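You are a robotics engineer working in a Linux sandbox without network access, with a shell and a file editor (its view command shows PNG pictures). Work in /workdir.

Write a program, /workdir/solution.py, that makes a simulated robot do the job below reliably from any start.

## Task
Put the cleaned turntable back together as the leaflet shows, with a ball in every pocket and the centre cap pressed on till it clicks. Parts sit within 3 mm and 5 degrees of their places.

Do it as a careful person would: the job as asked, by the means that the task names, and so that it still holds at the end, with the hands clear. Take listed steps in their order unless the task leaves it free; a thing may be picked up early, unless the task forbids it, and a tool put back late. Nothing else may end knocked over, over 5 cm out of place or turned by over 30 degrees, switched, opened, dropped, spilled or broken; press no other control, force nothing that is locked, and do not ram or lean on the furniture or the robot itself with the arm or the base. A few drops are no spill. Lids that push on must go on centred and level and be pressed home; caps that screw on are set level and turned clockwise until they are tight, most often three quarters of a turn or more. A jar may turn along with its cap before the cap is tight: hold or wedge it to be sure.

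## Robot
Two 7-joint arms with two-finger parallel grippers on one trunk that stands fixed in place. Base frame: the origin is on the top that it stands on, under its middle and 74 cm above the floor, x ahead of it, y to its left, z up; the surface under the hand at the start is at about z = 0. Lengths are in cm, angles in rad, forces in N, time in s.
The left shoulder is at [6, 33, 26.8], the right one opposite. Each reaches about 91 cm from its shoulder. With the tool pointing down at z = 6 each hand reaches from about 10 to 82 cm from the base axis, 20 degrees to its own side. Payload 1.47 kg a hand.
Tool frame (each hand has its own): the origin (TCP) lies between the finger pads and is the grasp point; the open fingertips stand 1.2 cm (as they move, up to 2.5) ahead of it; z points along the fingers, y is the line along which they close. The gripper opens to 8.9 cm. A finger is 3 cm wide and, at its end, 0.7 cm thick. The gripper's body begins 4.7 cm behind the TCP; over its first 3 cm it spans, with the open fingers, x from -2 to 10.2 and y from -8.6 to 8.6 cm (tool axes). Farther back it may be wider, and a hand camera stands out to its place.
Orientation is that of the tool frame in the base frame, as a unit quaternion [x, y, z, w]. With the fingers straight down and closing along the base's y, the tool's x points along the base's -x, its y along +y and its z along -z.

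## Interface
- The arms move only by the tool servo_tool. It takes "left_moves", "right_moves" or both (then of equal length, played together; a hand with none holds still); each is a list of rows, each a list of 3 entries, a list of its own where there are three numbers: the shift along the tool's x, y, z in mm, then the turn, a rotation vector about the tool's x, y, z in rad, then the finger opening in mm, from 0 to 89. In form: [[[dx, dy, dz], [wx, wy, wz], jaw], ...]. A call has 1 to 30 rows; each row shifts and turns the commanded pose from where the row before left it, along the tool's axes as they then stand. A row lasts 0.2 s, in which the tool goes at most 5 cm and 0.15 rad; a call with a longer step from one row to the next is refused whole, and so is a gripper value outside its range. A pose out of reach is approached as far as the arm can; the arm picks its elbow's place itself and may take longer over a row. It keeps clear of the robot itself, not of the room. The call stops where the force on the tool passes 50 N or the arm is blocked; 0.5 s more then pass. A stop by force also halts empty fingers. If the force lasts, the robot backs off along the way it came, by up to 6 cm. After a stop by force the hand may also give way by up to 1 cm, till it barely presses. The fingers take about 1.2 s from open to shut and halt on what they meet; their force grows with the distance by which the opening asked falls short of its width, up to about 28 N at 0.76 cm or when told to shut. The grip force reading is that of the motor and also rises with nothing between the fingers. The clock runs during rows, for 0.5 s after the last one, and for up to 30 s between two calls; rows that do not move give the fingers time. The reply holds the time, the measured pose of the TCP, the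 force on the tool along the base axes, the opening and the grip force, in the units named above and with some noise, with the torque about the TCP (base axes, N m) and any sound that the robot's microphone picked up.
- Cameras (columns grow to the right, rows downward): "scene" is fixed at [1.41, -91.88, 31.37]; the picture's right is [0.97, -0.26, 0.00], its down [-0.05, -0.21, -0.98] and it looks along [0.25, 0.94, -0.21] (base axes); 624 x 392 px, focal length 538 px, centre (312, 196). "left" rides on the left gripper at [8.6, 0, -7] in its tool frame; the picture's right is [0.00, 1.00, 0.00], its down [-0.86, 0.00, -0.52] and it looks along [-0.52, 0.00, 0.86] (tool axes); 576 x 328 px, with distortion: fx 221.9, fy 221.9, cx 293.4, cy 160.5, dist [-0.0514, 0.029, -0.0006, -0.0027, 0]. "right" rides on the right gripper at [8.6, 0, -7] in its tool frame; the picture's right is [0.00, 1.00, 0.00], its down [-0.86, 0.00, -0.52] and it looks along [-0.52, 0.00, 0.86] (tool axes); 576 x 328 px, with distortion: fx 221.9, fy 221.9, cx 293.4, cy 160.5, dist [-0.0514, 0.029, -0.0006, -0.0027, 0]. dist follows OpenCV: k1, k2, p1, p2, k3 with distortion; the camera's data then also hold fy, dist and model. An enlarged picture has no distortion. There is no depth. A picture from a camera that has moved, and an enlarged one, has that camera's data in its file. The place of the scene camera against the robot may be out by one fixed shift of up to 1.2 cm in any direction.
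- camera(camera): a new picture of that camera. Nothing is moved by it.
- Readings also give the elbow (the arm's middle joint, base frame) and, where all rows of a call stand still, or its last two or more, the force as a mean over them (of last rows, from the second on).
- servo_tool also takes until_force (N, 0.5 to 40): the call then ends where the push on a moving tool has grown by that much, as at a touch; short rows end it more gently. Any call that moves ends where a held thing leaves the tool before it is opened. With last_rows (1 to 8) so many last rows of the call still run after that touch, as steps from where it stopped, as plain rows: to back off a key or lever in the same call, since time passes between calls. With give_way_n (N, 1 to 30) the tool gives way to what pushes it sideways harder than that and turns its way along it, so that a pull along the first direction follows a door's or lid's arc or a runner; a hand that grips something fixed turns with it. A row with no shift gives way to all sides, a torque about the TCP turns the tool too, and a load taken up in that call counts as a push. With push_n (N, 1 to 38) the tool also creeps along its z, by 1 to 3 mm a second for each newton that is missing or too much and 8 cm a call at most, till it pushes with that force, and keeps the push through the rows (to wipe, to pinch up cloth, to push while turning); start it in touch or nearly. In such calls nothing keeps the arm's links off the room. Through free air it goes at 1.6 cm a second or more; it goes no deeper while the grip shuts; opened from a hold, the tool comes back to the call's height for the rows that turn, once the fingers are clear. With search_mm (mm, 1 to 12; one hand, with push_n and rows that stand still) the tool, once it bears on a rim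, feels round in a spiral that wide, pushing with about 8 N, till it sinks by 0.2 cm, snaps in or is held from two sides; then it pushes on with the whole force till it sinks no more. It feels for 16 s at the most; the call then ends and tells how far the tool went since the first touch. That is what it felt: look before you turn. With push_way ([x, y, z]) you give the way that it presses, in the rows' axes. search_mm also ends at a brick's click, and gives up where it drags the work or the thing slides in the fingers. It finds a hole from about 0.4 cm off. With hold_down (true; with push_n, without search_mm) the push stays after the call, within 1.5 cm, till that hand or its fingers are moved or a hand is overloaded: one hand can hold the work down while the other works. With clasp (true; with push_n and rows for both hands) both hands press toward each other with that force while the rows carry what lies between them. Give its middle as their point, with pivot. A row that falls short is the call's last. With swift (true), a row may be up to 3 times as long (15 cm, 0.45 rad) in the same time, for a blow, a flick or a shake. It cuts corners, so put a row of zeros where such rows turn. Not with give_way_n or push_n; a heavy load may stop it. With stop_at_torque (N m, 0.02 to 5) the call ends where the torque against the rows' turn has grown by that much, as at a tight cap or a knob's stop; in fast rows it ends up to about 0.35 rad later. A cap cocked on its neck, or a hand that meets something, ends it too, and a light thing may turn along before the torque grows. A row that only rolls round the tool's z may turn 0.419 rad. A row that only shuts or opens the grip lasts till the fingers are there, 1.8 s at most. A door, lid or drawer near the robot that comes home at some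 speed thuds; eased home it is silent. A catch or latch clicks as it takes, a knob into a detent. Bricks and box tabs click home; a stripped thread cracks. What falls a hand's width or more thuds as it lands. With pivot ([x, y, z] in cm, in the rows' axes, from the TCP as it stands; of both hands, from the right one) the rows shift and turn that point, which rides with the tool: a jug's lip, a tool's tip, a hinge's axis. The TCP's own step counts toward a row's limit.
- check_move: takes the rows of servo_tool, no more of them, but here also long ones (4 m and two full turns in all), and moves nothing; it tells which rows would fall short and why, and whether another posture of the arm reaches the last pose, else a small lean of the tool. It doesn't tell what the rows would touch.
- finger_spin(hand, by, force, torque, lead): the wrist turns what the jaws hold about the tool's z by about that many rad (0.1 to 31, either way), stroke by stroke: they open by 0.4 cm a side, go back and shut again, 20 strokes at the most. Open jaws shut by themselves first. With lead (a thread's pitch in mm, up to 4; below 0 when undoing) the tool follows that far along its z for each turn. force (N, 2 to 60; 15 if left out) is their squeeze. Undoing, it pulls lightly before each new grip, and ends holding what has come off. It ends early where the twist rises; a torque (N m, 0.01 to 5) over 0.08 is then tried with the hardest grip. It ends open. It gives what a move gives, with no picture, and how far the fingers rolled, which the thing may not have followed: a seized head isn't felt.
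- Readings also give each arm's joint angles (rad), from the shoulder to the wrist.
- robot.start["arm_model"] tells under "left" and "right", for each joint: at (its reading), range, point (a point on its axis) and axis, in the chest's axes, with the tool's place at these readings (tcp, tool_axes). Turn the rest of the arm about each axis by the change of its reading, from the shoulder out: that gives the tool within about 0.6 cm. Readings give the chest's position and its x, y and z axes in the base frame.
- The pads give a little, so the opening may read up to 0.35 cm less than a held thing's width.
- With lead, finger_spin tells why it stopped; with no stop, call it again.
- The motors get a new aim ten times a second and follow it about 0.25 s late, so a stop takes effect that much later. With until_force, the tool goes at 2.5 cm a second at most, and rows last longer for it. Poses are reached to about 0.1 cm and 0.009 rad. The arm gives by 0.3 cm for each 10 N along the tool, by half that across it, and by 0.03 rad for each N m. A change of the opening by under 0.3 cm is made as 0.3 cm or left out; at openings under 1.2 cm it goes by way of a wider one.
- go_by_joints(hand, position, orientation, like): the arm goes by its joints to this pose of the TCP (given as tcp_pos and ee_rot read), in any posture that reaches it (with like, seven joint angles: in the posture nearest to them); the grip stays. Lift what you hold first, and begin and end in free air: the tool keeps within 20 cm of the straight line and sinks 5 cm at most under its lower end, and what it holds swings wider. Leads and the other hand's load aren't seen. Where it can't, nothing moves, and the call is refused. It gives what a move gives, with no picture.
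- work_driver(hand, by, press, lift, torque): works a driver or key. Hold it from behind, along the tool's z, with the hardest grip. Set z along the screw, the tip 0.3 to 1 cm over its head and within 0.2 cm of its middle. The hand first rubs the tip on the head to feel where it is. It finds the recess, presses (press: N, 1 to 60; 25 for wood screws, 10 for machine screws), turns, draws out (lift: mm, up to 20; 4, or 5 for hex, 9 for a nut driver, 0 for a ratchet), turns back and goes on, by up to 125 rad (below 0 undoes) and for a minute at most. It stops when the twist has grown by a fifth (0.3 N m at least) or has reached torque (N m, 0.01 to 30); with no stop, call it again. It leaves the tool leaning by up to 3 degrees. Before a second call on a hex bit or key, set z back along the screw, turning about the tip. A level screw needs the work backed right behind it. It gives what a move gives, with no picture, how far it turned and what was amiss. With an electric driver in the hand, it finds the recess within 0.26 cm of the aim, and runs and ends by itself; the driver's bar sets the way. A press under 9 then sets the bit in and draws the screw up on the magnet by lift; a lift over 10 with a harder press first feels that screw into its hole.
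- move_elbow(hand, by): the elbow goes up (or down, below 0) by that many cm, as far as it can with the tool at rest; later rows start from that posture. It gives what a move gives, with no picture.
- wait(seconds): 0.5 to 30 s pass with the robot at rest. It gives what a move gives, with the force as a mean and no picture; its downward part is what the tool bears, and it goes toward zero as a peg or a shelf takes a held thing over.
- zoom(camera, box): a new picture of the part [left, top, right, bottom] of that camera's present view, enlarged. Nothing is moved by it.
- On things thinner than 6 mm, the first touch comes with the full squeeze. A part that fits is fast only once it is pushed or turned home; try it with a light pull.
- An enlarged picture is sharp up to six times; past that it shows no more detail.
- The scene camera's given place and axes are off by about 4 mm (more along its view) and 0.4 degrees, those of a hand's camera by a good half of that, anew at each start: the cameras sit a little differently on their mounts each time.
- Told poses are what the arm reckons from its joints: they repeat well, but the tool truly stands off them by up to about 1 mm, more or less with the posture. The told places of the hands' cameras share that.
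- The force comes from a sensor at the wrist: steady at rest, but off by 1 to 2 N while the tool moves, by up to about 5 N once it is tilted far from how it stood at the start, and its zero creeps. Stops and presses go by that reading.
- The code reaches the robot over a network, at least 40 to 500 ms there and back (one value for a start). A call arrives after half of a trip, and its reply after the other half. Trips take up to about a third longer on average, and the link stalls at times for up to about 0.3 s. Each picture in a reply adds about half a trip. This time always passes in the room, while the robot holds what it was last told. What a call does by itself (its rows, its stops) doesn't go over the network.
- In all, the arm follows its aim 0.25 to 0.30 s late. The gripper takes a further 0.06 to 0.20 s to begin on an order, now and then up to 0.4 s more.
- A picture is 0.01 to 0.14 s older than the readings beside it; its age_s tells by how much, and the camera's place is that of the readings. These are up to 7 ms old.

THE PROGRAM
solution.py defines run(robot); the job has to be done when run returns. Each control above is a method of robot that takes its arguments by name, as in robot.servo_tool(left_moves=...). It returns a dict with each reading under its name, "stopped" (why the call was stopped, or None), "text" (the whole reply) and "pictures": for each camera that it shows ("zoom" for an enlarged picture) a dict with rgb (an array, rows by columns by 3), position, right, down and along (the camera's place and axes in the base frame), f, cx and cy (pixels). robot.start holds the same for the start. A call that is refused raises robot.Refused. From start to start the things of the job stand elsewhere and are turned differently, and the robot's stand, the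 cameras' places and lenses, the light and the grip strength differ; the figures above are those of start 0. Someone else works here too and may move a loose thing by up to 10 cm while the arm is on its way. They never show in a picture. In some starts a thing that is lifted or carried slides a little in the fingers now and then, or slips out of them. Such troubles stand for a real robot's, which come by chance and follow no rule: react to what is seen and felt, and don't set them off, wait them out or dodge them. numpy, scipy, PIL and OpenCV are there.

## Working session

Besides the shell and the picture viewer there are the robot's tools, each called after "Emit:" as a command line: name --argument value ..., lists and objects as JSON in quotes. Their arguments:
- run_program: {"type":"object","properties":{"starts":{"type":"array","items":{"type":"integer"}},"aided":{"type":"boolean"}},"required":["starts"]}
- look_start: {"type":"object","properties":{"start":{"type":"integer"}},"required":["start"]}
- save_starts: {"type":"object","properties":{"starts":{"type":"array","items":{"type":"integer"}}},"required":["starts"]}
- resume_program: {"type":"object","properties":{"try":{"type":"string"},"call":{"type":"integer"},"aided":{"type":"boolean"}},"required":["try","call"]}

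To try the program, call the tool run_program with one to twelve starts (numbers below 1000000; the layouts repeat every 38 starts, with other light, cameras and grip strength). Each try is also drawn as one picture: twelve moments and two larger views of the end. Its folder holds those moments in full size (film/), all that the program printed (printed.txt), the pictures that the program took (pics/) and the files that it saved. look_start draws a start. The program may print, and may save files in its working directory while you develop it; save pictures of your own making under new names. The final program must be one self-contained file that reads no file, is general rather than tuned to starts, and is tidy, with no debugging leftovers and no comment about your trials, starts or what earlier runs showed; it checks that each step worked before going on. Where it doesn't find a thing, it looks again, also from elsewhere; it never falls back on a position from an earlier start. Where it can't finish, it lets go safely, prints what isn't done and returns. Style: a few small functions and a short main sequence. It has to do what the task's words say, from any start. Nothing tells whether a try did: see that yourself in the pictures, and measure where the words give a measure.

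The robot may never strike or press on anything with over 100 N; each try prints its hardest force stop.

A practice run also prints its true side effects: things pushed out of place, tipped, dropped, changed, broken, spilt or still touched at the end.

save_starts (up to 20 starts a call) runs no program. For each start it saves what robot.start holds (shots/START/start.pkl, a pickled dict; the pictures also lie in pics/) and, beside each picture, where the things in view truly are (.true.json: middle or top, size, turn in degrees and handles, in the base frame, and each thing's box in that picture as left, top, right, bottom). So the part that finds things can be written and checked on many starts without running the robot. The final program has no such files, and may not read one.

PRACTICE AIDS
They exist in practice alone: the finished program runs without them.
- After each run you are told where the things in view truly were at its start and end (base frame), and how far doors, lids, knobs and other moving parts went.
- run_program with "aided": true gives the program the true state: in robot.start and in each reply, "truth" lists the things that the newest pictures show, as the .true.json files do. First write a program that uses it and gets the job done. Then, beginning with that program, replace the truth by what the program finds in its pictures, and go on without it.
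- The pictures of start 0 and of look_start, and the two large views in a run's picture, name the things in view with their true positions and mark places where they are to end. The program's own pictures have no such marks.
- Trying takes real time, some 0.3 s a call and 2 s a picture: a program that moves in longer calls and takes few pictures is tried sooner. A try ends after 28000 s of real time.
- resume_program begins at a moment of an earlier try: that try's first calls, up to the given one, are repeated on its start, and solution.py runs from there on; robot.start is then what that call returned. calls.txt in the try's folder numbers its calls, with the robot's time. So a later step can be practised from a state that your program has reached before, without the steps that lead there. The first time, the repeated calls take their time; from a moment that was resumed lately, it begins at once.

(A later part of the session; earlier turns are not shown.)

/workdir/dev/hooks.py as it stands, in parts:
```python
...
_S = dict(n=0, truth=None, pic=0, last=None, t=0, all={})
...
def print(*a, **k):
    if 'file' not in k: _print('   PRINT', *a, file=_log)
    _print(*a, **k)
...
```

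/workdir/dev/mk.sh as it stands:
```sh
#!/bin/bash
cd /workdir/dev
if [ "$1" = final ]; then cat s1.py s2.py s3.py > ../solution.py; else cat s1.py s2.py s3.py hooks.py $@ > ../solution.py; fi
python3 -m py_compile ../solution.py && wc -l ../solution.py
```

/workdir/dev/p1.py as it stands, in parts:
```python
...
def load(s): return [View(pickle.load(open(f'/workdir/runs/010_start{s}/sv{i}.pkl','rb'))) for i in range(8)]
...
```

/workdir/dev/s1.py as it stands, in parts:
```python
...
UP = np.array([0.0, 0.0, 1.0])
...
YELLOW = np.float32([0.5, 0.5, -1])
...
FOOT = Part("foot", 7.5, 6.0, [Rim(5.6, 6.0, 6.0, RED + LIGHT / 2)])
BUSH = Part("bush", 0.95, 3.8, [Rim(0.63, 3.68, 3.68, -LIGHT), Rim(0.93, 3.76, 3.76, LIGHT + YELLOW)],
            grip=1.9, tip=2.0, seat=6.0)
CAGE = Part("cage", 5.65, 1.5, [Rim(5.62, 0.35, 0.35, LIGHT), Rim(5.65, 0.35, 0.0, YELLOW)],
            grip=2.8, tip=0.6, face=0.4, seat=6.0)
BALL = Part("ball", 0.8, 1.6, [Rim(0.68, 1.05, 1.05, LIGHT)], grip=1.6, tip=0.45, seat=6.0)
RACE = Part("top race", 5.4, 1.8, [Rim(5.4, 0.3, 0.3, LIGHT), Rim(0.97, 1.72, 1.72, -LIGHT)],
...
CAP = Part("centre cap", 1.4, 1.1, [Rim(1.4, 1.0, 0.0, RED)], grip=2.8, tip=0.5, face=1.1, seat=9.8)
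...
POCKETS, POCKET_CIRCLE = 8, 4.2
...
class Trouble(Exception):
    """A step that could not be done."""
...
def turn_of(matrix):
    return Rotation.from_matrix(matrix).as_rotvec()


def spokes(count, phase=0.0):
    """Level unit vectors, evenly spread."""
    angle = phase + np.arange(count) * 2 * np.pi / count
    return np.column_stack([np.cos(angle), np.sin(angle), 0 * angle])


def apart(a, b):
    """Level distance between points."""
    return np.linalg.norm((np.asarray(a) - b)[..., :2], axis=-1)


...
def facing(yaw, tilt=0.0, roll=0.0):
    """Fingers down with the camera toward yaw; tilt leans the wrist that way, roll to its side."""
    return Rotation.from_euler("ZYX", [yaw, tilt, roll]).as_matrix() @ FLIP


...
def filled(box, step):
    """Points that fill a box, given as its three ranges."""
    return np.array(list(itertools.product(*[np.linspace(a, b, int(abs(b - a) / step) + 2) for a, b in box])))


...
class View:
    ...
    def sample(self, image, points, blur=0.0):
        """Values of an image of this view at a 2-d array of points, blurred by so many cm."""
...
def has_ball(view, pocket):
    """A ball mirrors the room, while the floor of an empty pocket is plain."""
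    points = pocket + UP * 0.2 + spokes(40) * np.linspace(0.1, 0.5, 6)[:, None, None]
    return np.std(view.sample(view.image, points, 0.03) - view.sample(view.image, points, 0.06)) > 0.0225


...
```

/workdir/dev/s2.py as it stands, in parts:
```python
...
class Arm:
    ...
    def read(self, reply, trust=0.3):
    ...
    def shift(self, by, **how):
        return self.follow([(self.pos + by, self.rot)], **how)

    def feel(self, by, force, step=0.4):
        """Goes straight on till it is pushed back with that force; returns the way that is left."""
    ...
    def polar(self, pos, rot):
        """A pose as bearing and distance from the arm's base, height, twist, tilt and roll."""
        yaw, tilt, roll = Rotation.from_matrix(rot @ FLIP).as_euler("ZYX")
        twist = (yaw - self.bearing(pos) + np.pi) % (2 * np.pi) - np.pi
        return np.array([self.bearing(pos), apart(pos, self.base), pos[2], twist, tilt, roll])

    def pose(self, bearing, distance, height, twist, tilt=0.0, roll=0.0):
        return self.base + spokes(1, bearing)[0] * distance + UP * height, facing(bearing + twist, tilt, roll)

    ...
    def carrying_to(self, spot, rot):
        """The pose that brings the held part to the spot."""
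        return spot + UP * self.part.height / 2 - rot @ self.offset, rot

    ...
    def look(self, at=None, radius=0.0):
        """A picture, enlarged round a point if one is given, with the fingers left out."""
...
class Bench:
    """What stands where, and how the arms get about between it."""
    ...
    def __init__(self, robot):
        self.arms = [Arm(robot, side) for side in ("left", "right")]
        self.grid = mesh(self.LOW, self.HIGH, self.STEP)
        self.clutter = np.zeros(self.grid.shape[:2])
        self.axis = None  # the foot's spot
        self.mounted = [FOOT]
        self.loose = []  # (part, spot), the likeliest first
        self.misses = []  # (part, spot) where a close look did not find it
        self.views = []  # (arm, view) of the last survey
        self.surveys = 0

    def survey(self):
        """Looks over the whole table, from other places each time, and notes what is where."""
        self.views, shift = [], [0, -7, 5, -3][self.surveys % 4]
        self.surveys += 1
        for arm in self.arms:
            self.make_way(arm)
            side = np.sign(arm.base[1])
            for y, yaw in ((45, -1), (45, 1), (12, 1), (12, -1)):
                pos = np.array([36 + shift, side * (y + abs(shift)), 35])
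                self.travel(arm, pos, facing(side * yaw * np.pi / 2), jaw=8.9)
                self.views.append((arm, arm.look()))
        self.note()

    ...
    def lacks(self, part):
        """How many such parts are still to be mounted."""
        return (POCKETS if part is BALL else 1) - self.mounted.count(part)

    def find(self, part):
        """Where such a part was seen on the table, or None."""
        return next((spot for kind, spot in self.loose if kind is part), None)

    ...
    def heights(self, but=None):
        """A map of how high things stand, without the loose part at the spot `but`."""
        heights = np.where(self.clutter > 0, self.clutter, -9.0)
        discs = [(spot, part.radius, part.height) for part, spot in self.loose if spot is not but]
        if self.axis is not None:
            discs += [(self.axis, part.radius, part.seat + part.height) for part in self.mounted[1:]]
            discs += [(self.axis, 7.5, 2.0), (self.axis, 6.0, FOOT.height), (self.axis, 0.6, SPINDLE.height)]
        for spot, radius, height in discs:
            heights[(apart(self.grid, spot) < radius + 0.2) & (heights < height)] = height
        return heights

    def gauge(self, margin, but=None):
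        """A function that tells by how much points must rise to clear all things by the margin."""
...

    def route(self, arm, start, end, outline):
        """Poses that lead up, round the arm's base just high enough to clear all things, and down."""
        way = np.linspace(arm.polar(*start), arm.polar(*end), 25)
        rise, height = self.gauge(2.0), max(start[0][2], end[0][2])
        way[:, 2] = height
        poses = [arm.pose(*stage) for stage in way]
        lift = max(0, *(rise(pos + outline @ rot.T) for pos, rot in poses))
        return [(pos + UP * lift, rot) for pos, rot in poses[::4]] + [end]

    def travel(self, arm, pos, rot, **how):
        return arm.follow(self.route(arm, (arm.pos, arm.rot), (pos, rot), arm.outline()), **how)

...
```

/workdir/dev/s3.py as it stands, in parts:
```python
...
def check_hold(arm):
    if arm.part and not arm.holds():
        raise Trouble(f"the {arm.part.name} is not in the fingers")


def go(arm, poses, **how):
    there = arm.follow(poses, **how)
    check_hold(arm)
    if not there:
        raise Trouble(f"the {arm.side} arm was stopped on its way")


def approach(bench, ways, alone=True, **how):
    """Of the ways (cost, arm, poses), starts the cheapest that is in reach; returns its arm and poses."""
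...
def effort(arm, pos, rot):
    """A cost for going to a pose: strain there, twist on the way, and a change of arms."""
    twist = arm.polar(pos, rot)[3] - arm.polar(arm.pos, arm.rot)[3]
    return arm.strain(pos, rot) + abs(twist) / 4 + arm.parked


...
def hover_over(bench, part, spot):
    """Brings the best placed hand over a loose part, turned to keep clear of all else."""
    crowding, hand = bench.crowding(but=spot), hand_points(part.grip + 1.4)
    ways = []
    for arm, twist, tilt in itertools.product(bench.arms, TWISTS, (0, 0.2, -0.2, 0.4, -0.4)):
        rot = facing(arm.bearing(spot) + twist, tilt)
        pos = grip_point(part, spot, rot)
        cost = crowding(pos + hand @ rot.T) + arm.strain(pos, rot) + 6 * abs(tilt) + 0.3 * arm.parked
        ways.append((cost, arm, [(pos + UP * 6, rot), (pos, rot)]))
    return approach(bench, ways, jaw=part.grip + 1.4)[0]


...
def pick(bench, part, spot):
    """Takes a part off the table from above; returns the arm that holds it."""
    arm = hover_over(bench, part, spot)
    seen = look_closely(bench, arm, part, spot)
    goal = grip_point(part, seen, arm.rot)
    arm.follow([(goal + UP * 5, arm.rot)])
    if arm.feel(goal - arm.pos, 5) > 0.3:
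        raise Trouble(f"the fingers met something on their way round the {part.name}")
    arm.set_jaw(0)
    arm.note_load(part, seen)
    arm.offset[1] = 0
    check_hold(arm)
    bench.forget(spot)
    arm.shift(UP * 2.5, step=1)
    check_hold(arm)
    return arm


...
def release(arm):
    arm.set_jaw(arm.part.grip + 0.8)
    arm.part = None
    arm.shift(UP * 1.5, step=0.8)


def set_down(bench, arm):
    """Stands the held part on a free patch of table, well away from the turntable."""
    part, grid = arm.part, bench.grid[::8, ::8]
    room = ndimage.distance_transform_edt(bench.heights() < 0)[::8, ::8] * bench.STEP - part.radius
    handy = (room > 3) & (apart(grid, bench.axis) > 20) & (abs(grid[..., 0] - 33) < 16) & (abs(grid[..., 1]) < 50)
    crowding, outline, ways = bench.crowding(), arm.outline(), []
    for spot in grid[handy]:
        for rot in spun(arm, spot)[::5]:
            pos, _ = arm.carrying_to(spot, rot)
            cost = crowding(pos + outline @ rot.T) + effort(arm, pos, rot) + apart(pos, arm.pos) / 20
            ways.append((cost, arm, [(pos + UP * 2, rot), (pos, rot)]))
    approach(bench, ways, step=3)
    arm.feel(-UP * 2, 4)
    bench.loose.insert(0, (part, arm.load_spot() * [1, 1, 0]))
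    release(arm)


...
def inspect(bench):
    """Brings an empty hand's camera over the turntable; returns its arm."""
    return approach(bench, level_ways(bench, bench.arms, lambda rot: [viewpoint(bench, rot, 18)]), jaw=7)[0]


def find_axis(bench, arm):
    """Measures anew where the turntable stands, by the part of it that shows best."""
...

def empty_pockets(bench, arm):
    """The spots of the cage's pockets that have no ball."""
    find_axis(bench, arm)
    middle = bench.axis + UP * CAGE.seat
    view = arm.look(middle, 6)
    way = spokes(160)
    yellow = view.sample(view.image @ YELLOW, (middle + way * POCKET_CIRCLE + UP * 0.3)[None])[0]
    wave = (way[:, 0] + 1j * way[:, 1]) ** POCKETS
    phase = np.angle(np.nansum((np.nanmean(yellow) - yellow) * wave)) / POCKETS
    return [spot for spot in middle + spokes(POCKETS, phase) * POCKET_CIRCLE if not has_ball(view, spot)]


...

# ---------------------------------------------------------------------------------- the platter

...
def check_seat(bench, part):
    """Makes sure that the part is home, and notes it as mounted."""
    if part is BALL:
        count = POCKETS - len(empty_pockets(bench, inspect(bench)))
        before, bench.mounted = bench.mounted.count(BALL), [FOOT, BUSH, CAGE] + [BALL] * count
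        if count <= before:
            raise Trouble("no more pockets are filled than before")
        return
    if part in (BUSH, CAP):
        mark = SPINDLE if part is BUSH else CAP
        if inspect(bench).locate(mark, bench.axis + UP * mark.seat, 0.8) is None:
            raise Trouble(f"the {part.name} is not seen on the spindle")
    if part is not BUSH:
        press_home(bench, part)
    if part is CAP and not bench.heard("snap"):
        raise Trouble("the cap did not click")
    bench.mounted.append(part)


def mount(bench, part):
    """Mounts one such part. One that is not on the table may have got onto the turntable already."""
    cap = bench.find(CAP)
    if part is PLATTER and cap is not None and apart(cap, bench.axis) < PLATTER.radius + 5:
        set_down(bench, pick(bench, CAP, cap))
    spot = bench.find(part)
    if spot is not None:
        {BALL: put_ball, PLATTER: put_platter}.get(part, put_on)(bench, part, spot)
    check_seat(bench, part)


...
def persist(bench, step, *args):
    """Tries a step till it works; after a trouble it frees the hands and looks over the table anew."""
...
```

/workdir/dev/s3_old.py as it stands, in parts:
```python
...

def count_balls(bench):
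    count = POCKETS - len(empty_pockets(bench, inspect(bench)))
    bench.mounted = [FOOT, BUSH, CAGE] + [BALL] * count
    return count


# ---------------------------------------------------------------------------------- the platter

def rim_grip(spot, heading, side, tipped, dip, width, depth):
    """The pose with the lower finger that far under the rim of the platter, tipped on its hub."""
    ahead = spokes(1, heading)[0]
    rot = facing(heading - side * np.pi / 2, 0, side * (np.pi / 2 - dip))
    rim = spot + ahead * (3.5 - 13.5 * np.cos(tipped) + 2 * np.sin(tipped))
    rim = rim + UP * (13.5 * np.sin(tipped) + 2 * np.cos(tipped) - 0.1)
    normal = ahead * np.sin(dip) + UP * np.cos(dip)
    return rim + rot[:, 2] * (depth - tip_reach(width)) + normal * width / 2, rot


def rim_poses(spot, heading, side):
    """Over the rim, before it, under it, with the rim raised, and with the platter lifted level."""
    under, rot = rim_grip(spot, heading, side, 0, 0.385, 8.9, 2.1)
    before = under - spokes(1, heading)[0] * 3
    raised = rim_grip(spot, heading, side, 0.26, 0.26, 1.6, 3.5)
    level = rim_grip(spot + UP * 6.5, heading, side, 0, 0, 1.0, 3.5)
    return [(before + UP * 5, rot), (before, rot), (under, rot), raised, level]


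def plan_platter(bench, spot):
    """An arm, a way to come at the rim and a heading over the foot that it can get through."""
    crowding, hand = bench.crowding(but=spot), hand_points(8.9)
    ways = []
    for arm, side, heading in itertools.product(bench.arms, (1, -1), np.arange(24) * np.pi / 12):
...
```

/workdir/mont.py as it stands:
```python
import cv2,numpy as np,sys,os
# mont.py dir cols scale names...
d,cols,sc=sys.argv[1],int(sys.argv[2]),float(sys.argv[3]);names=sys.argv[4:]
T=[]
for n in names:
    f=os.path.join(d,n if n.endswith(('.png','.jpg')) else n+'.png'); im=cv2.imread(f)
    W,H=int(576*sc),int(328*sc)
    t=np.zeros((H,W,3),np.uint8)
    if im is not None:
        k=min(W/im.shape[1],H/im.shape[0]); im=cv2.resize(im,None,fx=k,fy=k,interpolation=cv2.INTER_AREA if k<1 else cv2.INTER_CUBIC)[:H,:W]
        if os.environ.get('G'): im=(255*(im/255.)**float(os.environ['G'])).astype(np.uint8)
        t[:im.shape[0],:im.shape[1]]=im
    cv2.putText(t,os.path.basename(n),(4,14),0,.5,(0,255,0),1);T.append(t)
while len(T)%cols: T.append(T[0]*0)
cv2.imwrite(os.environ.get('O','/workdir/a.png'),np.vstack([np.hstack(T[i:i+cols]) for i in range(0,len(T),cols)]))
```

View /workdir/a.png

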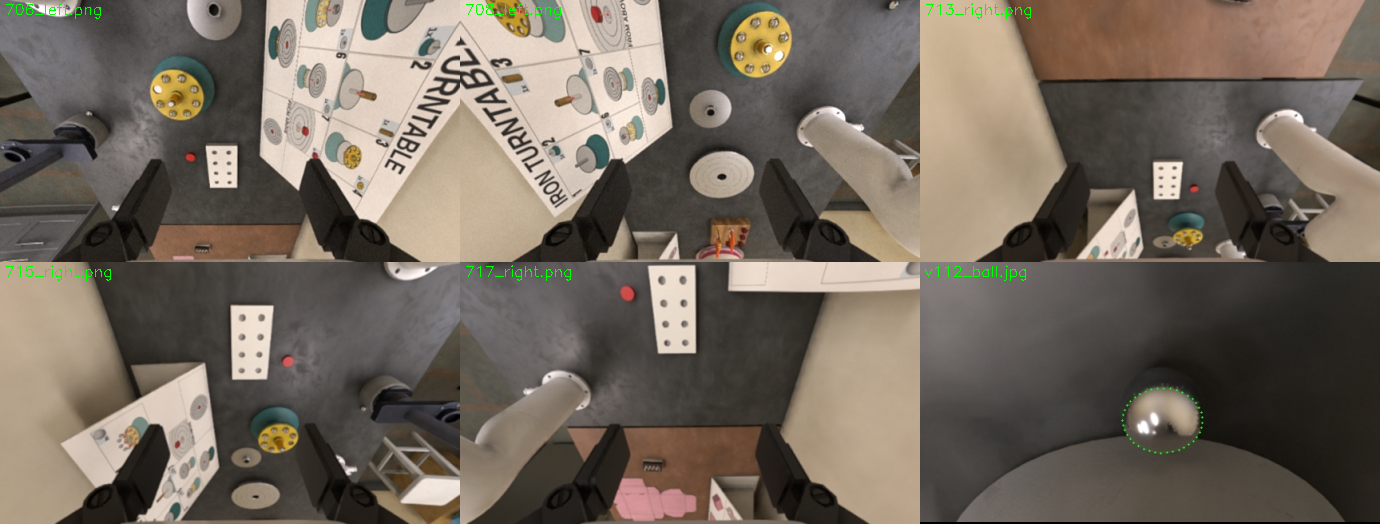

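```bash
cd /workdir/dev && cat > ed.py <<'EOF'
def sub(path, old, new, count=1):
    s = open(path).read()
    assert old in s, (path, old[:60])
    open(path, 'w').write(s.replace(old, new, count))
def between(path, start, end, new):
    s = open(path).read(); a = s.index(start); b = s.index(end, a)
    open(path, 'w').write(s[:a] + new + s[b:])
EOF
python3 - <<'EOF'
from ed import *
between('s2.py', '    def route(self', '    def travel(self', '''    def route(self, arm, start, end, outline):
        """Poses that lead round the arm's base over all things; a load stays as low as it can all along."""
        way = np.linspace(arm.polar(*start), arm.polar(*end), 25) * [1, 1, 0, 1, 1, 1]
        poses, rise = [arm.pose(*stage) for stage in way], self.gauge(1.5 if arm.part else 2.0)
        needs = [max(rise(points), 1.5 - points[:, 2].min()) for points in (pos + outline @ rot.T for pos, rot in poses)]
        heights = ndimage.maximum_filter(needs, 5) if arm.part else np.full(25, max(start[0][2], end[0][2], *needs))
        return [(pos + UP * height, rot) for (pos, rot), height in zip(poses, heights)][::2 if arm.part else 4] + [end]

''')
sub('s2.py', "        if self.axis is not None:\n            discs +=", "        discs.append((np.zeros(3), 5.0, 5.0))  # the base of the robot's post\n        if self.axis is not None:\n            discs +=")
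sub('s2.py', "        self.views = []  #", "        self.blocked = []  # poses from which the fingers did not get down to a part\n        self.pockets = []  # the spots of the empty pockets\n        self.views = []  #")
sub('s1.py', "grip=1.6, tip=0.45", "grip=1.6, tip=0.3")
sub('s3.py', "(0, 0.2, -0.2, 0.4, -0.4)):", "(0, 0.2, -0.2, 0.4, -0.4, -0.6, -0.8)):")
sub('s3.py', """ + 0.3 * arm.parked
""", """ + 0.3 * arm.parked
        cost += 9 * sum(apart(pos, at) < 3 and np.linalg.norm(turn_of(rot.T @ was)) < 0.3 for at, was in bench.blocked)
""")
sub('s3.py', """> 0.3:
        raise Trouble(f"the fingers met something on their way round the {part.name}")""", """> 0.3:
        bench.blocked.append((goal, arm.rot))
        raise Trouble(f"the fingers do not get down round the {part.name}")""")
sub('s3.py', "    arm.shift(UP * 2.5, step=1)\n    check_hold(arm)\n", "    go(arm, [(arm.pos + UP * 1.5, arm.rot)], step=0.8)\n")
between('s3.py', 'def empty_pockets', '# ---------------------------------------------------------------------------------- the platter', '''def count_balls(bench):
    """Looks which of the cage's pockets are still empty; returns how many are filled."""
    arm = inspect(bench)
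    find_axis(bench, arm)
    middle = bench.axis + UP * CAGE.seat
    view = arm.look(middle, 6)
    way = spokes(160)
    yellow = view.sample(view.image @ YELLOW, (middle + way * POCKET_CIRCLE + UP * 0.3)[None])[0]
    wave = (way[:, 0] + 1j * way[:, 1]) ** POCKETS
    phase = np.angle(np.nansum((np.nanmean(yellow) - yellow) * wave)) / POCKETS
    bench.pockets = [spot for spot in middle + spokes(POCKETS, phase) * POCKET_CIRCLE if not has_ball(view, spot)]
    bench.mounted = [FOOT, BUSH, CAGE] + [BALL] * (POCKETS - len(bench.pockets))


def put_ball(bench, _, spot):
    """Fetches a ball and lets it down into an empty pocket, with the fingers clear of its neighbours."""
    arm = pick(bench, BALL, spot)
    ways = []
    for pocket, flip, tilt in itertools.product(bench.pockets, (0, np.pi), (0, 0.2, -0.2)):
        rot = facing(np.arctan2(*(pocket - bench.axis)[1::-1]) + flip, tilt)
        poses = [arm.carrying_to(pocket + UP * height, rot) for height in (2.5, 0.3 + abs(tilt))]
        ways.append((effort(arm, *poses[1]) + 8 * abs(tilt) + apart(pocket, spot) / 8, arm, poses))
    _, (_, (pos, _)) = approach(bench, ways, step=2.5)
    left = arm.feel(pos - arm.pos, 4, step=0.2)
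    check_hold(arm)
    if left > 0.4:
        raise Trouble("the ball does not go into its pocket")
    release(arm)


''')
sub('s3.py', '''empty; returns how many are filled."""''', '''empty."""''')
between('s3.py', "    if part is BALL:\n        count =", "    if part in (BUSH, CAP):", '''    if part is BALL:
        before = bench.lacks(BALL)
        count_balls(bench)
        if bench.lacks(BALL) >= before:
            raise Trouble("no more pockets are filled than before")
        return
''')
sub('s3.py', "    spot = bench.find(part)\n    if spot is not None:", "    if part is BALL and not bench.pockets:\n        count_balls(bench)\n    spot = bench.find(part)\n    if spot is not None and bench.lacks(part):")
sub('s3.py', "        if bench.lacks(BALL) >= before:", "        if 0 < before <= bench.lacks(BALL):")
sub('s2.py', "        self.views, shift = [], ", "        self.views, self.pockets, shift = [], [], ")
s=open('s3.py').read().replace('approach(bench, ways, step=3)','approach(bench, ways, step=2.5)'); open('s3.py','w').write(s)
EOF
cat > x.py <<'EOF'

def _run(robot):
    warnings.simplefilter("ignore", RuntimeWarning)
    st = pickle.load(open('/workdir/shots/2/start.pkl','rb')) if False else None
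    r = robot.wait(seconds=0.5)
    robot.start.setdefault('pictures', {})
    for side in ('left','right'): robot.start['pictures'][side] = robot.camera(camera=side)['pictures'][side]
    bench = Bench(robot); _S['arms'] = bench.arms
    bench.axis = np.array([28.55, 12, 0]); bench.mounted = [FOOT, BUSH, CAGE] + [BALL] * 7
    bench.survey()
    try: persist(bench, mount, BALL)
    except Trouble as t: print(t)
EOF
cat y.py | head -30; ./mk.sh x.py; sed -n '366,375p' ../runs/024_start2/calls.txt; sed -n '397,401p' ../runs/024_start2/log.txt | cut -c1-150
```

```text
import numpy as np
from scipy.spatial.transform import Rotation
class X:
    def __init__(s, robot):
        s.robot = robot; s.log = open('log.txt', 'w', buffering=1); s.sync(robot.start)
    def sync(s, r):
        s.R = Rotation.from_quat(r['right_ee_rot']).as_matrix(); s.cmd = np.array(r['right_tcp_pos'])
    def say(s, *a): print(*a, file=s.log)
    def call(s, rows, tag='', **k):
        r = s.robot.servo_tool(right_moves=rows, **k)
        s.say(tag, r['time_s'], r['right_tcp_pos'], r['right_wrist_force'], r['right_moment'], (r['stopped'] or '')[:150], {a: b for a, b in r.items() if not a.startswith(('left', 'right', 'chest', 'stopped')) and a not in ('text', 'time_s', 'pictures', 'truth')} or '')
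        return r
    def go(s, p, n=1, **k):
        d = s.R.T @ (np.array(p) - s.cmd) * 10 / n
        r = s.call([[d.tolist(), [0, 0, 0], 0]] * n, **k); s.cmd = np.array(p, float)
        if r['stopped']: s.cmd = np.array(r['right_tcp_pos'])
        return r
    def truth(s):
        T = {t['name']: t for t in s.robot.camera(camera='right')['truth']}
        s.say('   T', [(n[-4:], T[n]['centre'], T[n]['yaw'], T[n]['tilt']) for n in ('brass bush', 'ball cage', 'turntable foot') if n in T])
    def twist(s, a, c, n=3, **k):
        Z = Rotation.from_rotvec([0, 0, a / n]).as_matrix(); rows = []
        for i in range(n):
            c3 = np.array([*c, 0]); p = c3 + Z @ (s.cmd - c3)
            rows.append([(s.R.T @ (p - s.cmd) * 10).tolist(), (s.R.T @ [0, 0, a / n]).tolist(), 0]); s.cmd, s.R = p, Z @ s.R
        return s.call(rows, 'twist', **k)
    def to(s, p, R, jaw, n=4, **k):
        w = Rotation.from_matrix(s.R.T @ R).as_rotvec() / n; d = (np.array(p) - s.cmd) / n; rows = []
        for i in range(n):
            rows.append([(s.R.T @ d * 10).tolist(), w.tolist(), jaw]); s.R = s.R @ Rotation.from_rotvec(w).as_matrix()
1154 ../solution.py
366 564.7 s camera
367 569.6 s servo_tool
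368 574.9 s servo_tool
369 575.1 s camera
370 581.2 s servo_tool
371 581.3 s camera
372 585.0 s servo_tool
373 585.2 s camera
374 591.2 s servo_tool
375 591.4 s camera
   PRINT Once more, as there is no way for a hand to get where it is needed.
359 t=548.3 l [41.01, 50.03, 34.96] F [-0.5, -0.3, -0.4] w 8.84 g 0.1 travel<survey  
360 camera left pic 68 survey
361 t=554.5 l [41.04, 49.99, 35.02] F [0.0, -0.5, -0.1] w 8.84 g 0.2 travel<survey  
362 camera left pic 69 survey
```

```bash
cd /workdir/dev && cat > mkres.py <<'EOF'
import pickle,sys,numpy as np
st=pickle.load(open(f'/workdir/shots/{int(sys.argv[1])%38}/start.pkl','rb'))
m={s:{k:np.array(v).tolist() for k,v in d.items()} for s,d in st['arm_model'].items()}
open('res.py','w').write(f'''
def _resume(robot):
    warnings.simplefilter("ignore", RuntimeWarning)
    start = dict(robot.wait(seconds=0.5)); start['arm_model'] = robot.start.get('arm_model') or {m!r}
    start.setdefault('chest position', [0, 0, 26.8])
    start['pictures'] = {{side: robot.camera(camera=side)['pictures'][side] for side in ('left', 'right')}}
    robot.start = start
    bench = Bench(robot); _S['arms'] = bench.arms
    for arm in bench.arms: arm.jaw = min(8.9, arm.width)
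    return bench
''')
EOF
python3 mkres.py 2; cat > x.py <<'EOF'

def _run(robot):
    bench = _resume(robot)
    bench.axis = np.array([28.55, 12, 0]); bench.mounted = [FOOT, BUSH, CAGE] + [BALL] * 7
    bench.survey()
    try: persist(bench, mount, BALL)
    except Trouble as t: print(t)
EOF
./mk.sh res.py x.py
```

```text
1159 ../solution.py
```

Emit:
resume_program --try "024_start2" --call 358 --aided true

```text
start 2: the program ran to its end; ended at 1038 s after 677 calls; force stops 0; side effects: none; picture: runs/025_start2/film.png
truly, at the start (base frame, cm): brass bush middle [40.1, 19.2, 1.9], turned -141.0 degrees; ball cage middle [19.6, -20.7, 0.7], turned 179.0 degrees; steel ball middle [52.8, -26.1, 0.8], turned -116.0 degrees; steel ball middle [41.5, 1.1, 0.8], turned -93.0 degrees; steel ball middle [59.3, -16.5, 0.8], turned 28.0 degrees; steel ball middle [41.5, -26.8, 0.8], turned 66.0 degrees; steel ball middle [10.8, 6.6, 0.8], turned -133.0 degrees; steel ball middle [38.8, 6.6, 0.8], turned 22.0 degrees; steel ball middle [45.8, -15.8, 0.8], turned 6.0 degrees; steel ball middle [58.3, -20.4, 0.8], turned 160.0 degrees; top race middle [37.0, 27.8, 0.9], turned -95.0 degrees; turntable platter middle [32.6, 49.4, 1.5], turned 16.0 degrees; centre cap middle [27.6, -9.4, 0.6], turned 85.0 degrees; turntable foot middle [28.6, 12.0, 5.3], turned -90.0 degrees; leaflet middle [57.4, 12.2, 13.3], turned -88.0 degrees; ball holder middle [37.1, -13.5, 0.7], turned -90.0 degrees
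truly, at the end (base frame, cm): brass bush middle [28.6, 12.0, 7.9], turned -161.0 degrees; ball cage middle [28.7, 12.0, 6.7], turned -157.0 degrees; steel ball middle [27.1, 15.8, 6.8], turned -9.0 degrees; steel ball middle [27.1, 8.2, 6.8], turned -84.0 degrees; steel ball middle [32.5, 10.6, 6.8], turned 93.0 degrees; steel ball middle [24.8, 10.4, 6.8], turned 154.0 degrees; steel ball middle [2.8, 5.4, 0.8], turned 51.0 degrees; steel ball middle [32.5, 13.8, 6.8], turned 54.0 degrees; steel ball middle [30.2, 16.0, 6.8], turned 65.0 degrees; steel ball middle [30.3, 8.2, 6.8], turned -145.0 degrees; top race middle [37.0, 27.8, 0.9], turned -95.0 degrees; turntable platter middle [32.6, 49.4, 1.5], turned 16.0 degrees; centre cap middle [27.6, -9.4, 0.6], turned 85.0 degrees; chocolate brownie middle [25.6, -65.0, 1.1], turned -96.0 degrees; heart topper middle [31.8, 78.3, 5.4], turned -90.0 degrees; cake candle middle [26.6, 78.3, 5.0], turned -90.0 degrees
Once more, as there is no way for a hand to get where it is needed.
Once more, as there is no way for a hand to get where it is needed.
Once more, as there is no way for a hand to get where it is needed.
Once more, as there is no way for a hand to get where it is needed.
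Once more, as there is no way for a hand to get where it is needed.
there is no way for a hand to get where it is needed
```

```bash
cd /workdir/runs/025_start2; grep -v "check " log.txt | cut -c1-200 | sed -n '20,50p'; grep -c "check " log.txt; grep "check " log.txt | head -12 | cut -c1-160; cp map1.jpg /tmp/m.jpg; python3 /workdir/mont.py . 1 1.5 map1.jpg
```

```text
20 t=595.5 r [36.08, -12.0, 35.05] F [-0.3, -0.4, -0.1] w 8.89 g 0.0 travel<survey  
21 camera right pic 10 survey
   SURVEY [28.5  11.75  0.  ] [('platter', (32.5, 49.5)), ('race', (36.75, 27.75)), ('cap', (27.5, -9.5)), ('ball', (3.0, 5.5))]
23 t=603.9 r [29.78, 8.0, 18.09] F [-0.2, -0.7, 0.0] w 6.89 g 0.0 go<approach<inspect<count_balls<mount  
24 zoom right pic 11 find_axis<count_balls<mount
   SEE cage [28.58 11.59  6.  ] off [ 0.08 -0.16] dr=-0.053 q=1.00 s=0.71 TRUE d=[0.12 0.41] z=6.0 tilt=0 z0 6.0
25 zoom right pic 12 count_balls<mount
   POCKETS oooo.ooo
27 t=611.5 r [30.43, -53.68, 33.82] F [0.2, -0.3, -0.3] w 6.89 g 0.0 travel<park<make_way<approach<hover_over<pick<put_ball<mount  
   PRINT Once more, as there is no way for a hand to get where it is needed.
117 t=635.4 l [28.99, 52.05, 34.97] F [0.0, -0.1, -0.5] w 8.84 g 0.0 travel<survey  
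118 camera left pic 13 survey
119 t=641.7 l [29.0, 51.97, 35.01] F [-0.1, 0.2, -0.6] w 8.84 g 0.1 travel<survey  
120 camera left pic 14 survey
121 t=645.5 l [28.91, 19.02, 34.94] F [-0.3, -0.1, -0.3] w 8.84 g 0.1 travel<survey  
122 camera left pic 15 survey
123 t=651.8 l [28.94, 18.98, 34.97] F [-0.6, -0.1, -0.4] w 8.84 g 0.0 travel<survey  
124 camera left pic 16 survey
125 t=656.8 l [30.48, 53.63, 34.01] F [-0.3, 0.0, -0.2] w 8.84 g 0.1 travel<park<make_way<survey  
126 t=662.2 r [29.06, -52.05, 34.87] F [-0.3, -0.4, 0.3] w 8.89 g 0.0 travel<survey  
127 camera right pic 17 survey
128 t=668.4 r [29.03, -52.04, 34.91] F [-0.2, -0.3, 0.3] w 8.89 g 0.1 travel<survey  
129 camera right pic 18 survey
130 t=672.2 r [28.95, -19.06, 35.01] F [0.1, -0.5, 0.4] w 8.89 g 0.0 travel<survey  
131 camera right pic 19 survey
132 t=678.5 r [29.0, -19.02, 35.02] F [-0.2, -0.3, 0.2] w 8.89 g 0.0 travel<survey  
133 camera right pic 20 survey
   SURVEY [28.5  12.25  0.  ] [('platter', (32.5, 49.5)), ('race', (37.0, 27.75)), ('cap', (27.5, -9.75)), ('ball', (3.25, 5.25))]
   TRUTH [('ball(2.8, 5.4, 0.8)', 83), ('ball(24.8, 10.4, 6.8)', 1), ('ball(27.1, 15.8, 6.8)', 19), ('ball(27.1, 8.2, 6.8)', 2), ('ball(30.2, 16.0, 6.8)', 5), ('ball(30.3, 8.2, 6.8)', 4), ('ball(32.5,
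135 t=687.4 r [30.62, 8.9, 18.03] F [-0.2, -0.2, 0.3] w 6.89 g 0.1 go<approach<inspect<count_balls<mount  
136 zoom right pic 21 find_axis<count_balls<mount
540
26 check right hand would fall short: row 8, 9 (row 8: the arm would meet the robot's body; short by 8.8 cm and 0.0 rad; no clear posture reaches the last pose
28 check left hand would fall short: row 8, 9 (row 8: the arm would meet the robot's body; short by 15.1 cm and 0.0 rad; no clear posture reaches the last pose
29 check right hand would fall short: row 8, 9 (row 8: the arm would meet the robot's body; short by 6.4 cm and 0.0 rad; no clear posture reaches the last pose
30 check left hand would fall short: row 8, 9 (row 8: the arm would meet the robot's body; short by 9.4 cm and 0.0 rad; no clear posture reaches the last pose 
31 check right hand would fall short: row 8, 9 (row 8: the arm would meet the robot's body; short by 19.7 cm and 0.0 rad; no clear posture reaches the last pos
32 check right hand would fall short: row 8, 9 (row 8: the arm would meet the robot's body; short by 6.6 cm and 0.0 rad; no clear posture reaches the last pose
33 check left hand would fall short: row 8, 9 (row 8: the arm would meet the robot's body; short by 1.2 cm and 0.0 rad; no clear posture reaches the last pose 
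34 check right hand would fall short: row 8, 9 (row 8: the arm would meet the robot's body; short by 11.2 cm and 0.0 rad; no clear posture reaches the last pos
35 check right hand would fall short: row 8, 9 (row 8: the arm would meet the robot's body; short by 18.2 cm and 0.0 rad; no clear posture reaches the last pos
36 check left hand would fall short: row 8, 9 (row 8: the arm would meet the robot's body; short by 12.5 cm and 0.0 rad; no clear posture reaches the last pose
37 check left hand would fall short: row 8, 9 (row 8: the arm would meet the robot's body; short by 15.0 cm and 0.0 rad; no clear posture reaches the last pose
38 check right hand would fall short: row 9 (row 9: the arm would meet the robot's body; short by 6.2 cm and 0.0 rad; no clear posture reaches the last pose fr
```

View /workdir/a.png

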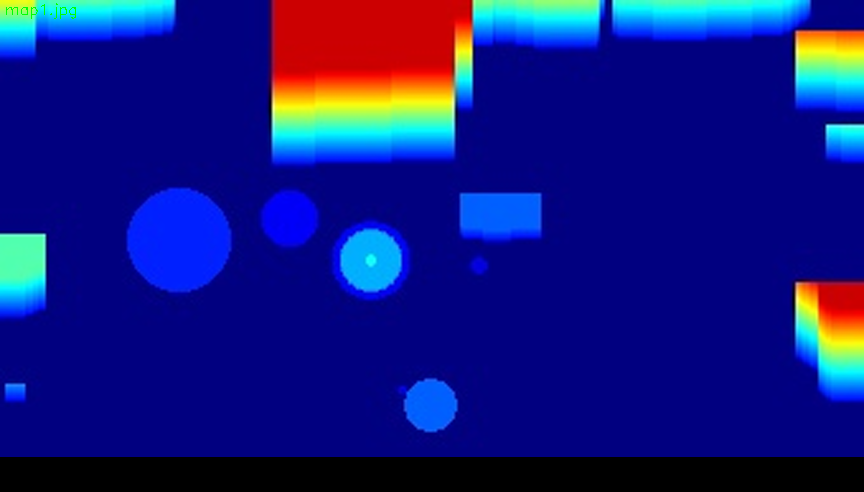

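```bash
cd /workdir/dev && ./mk.sh
```

```text
1142 ../solution.py
```

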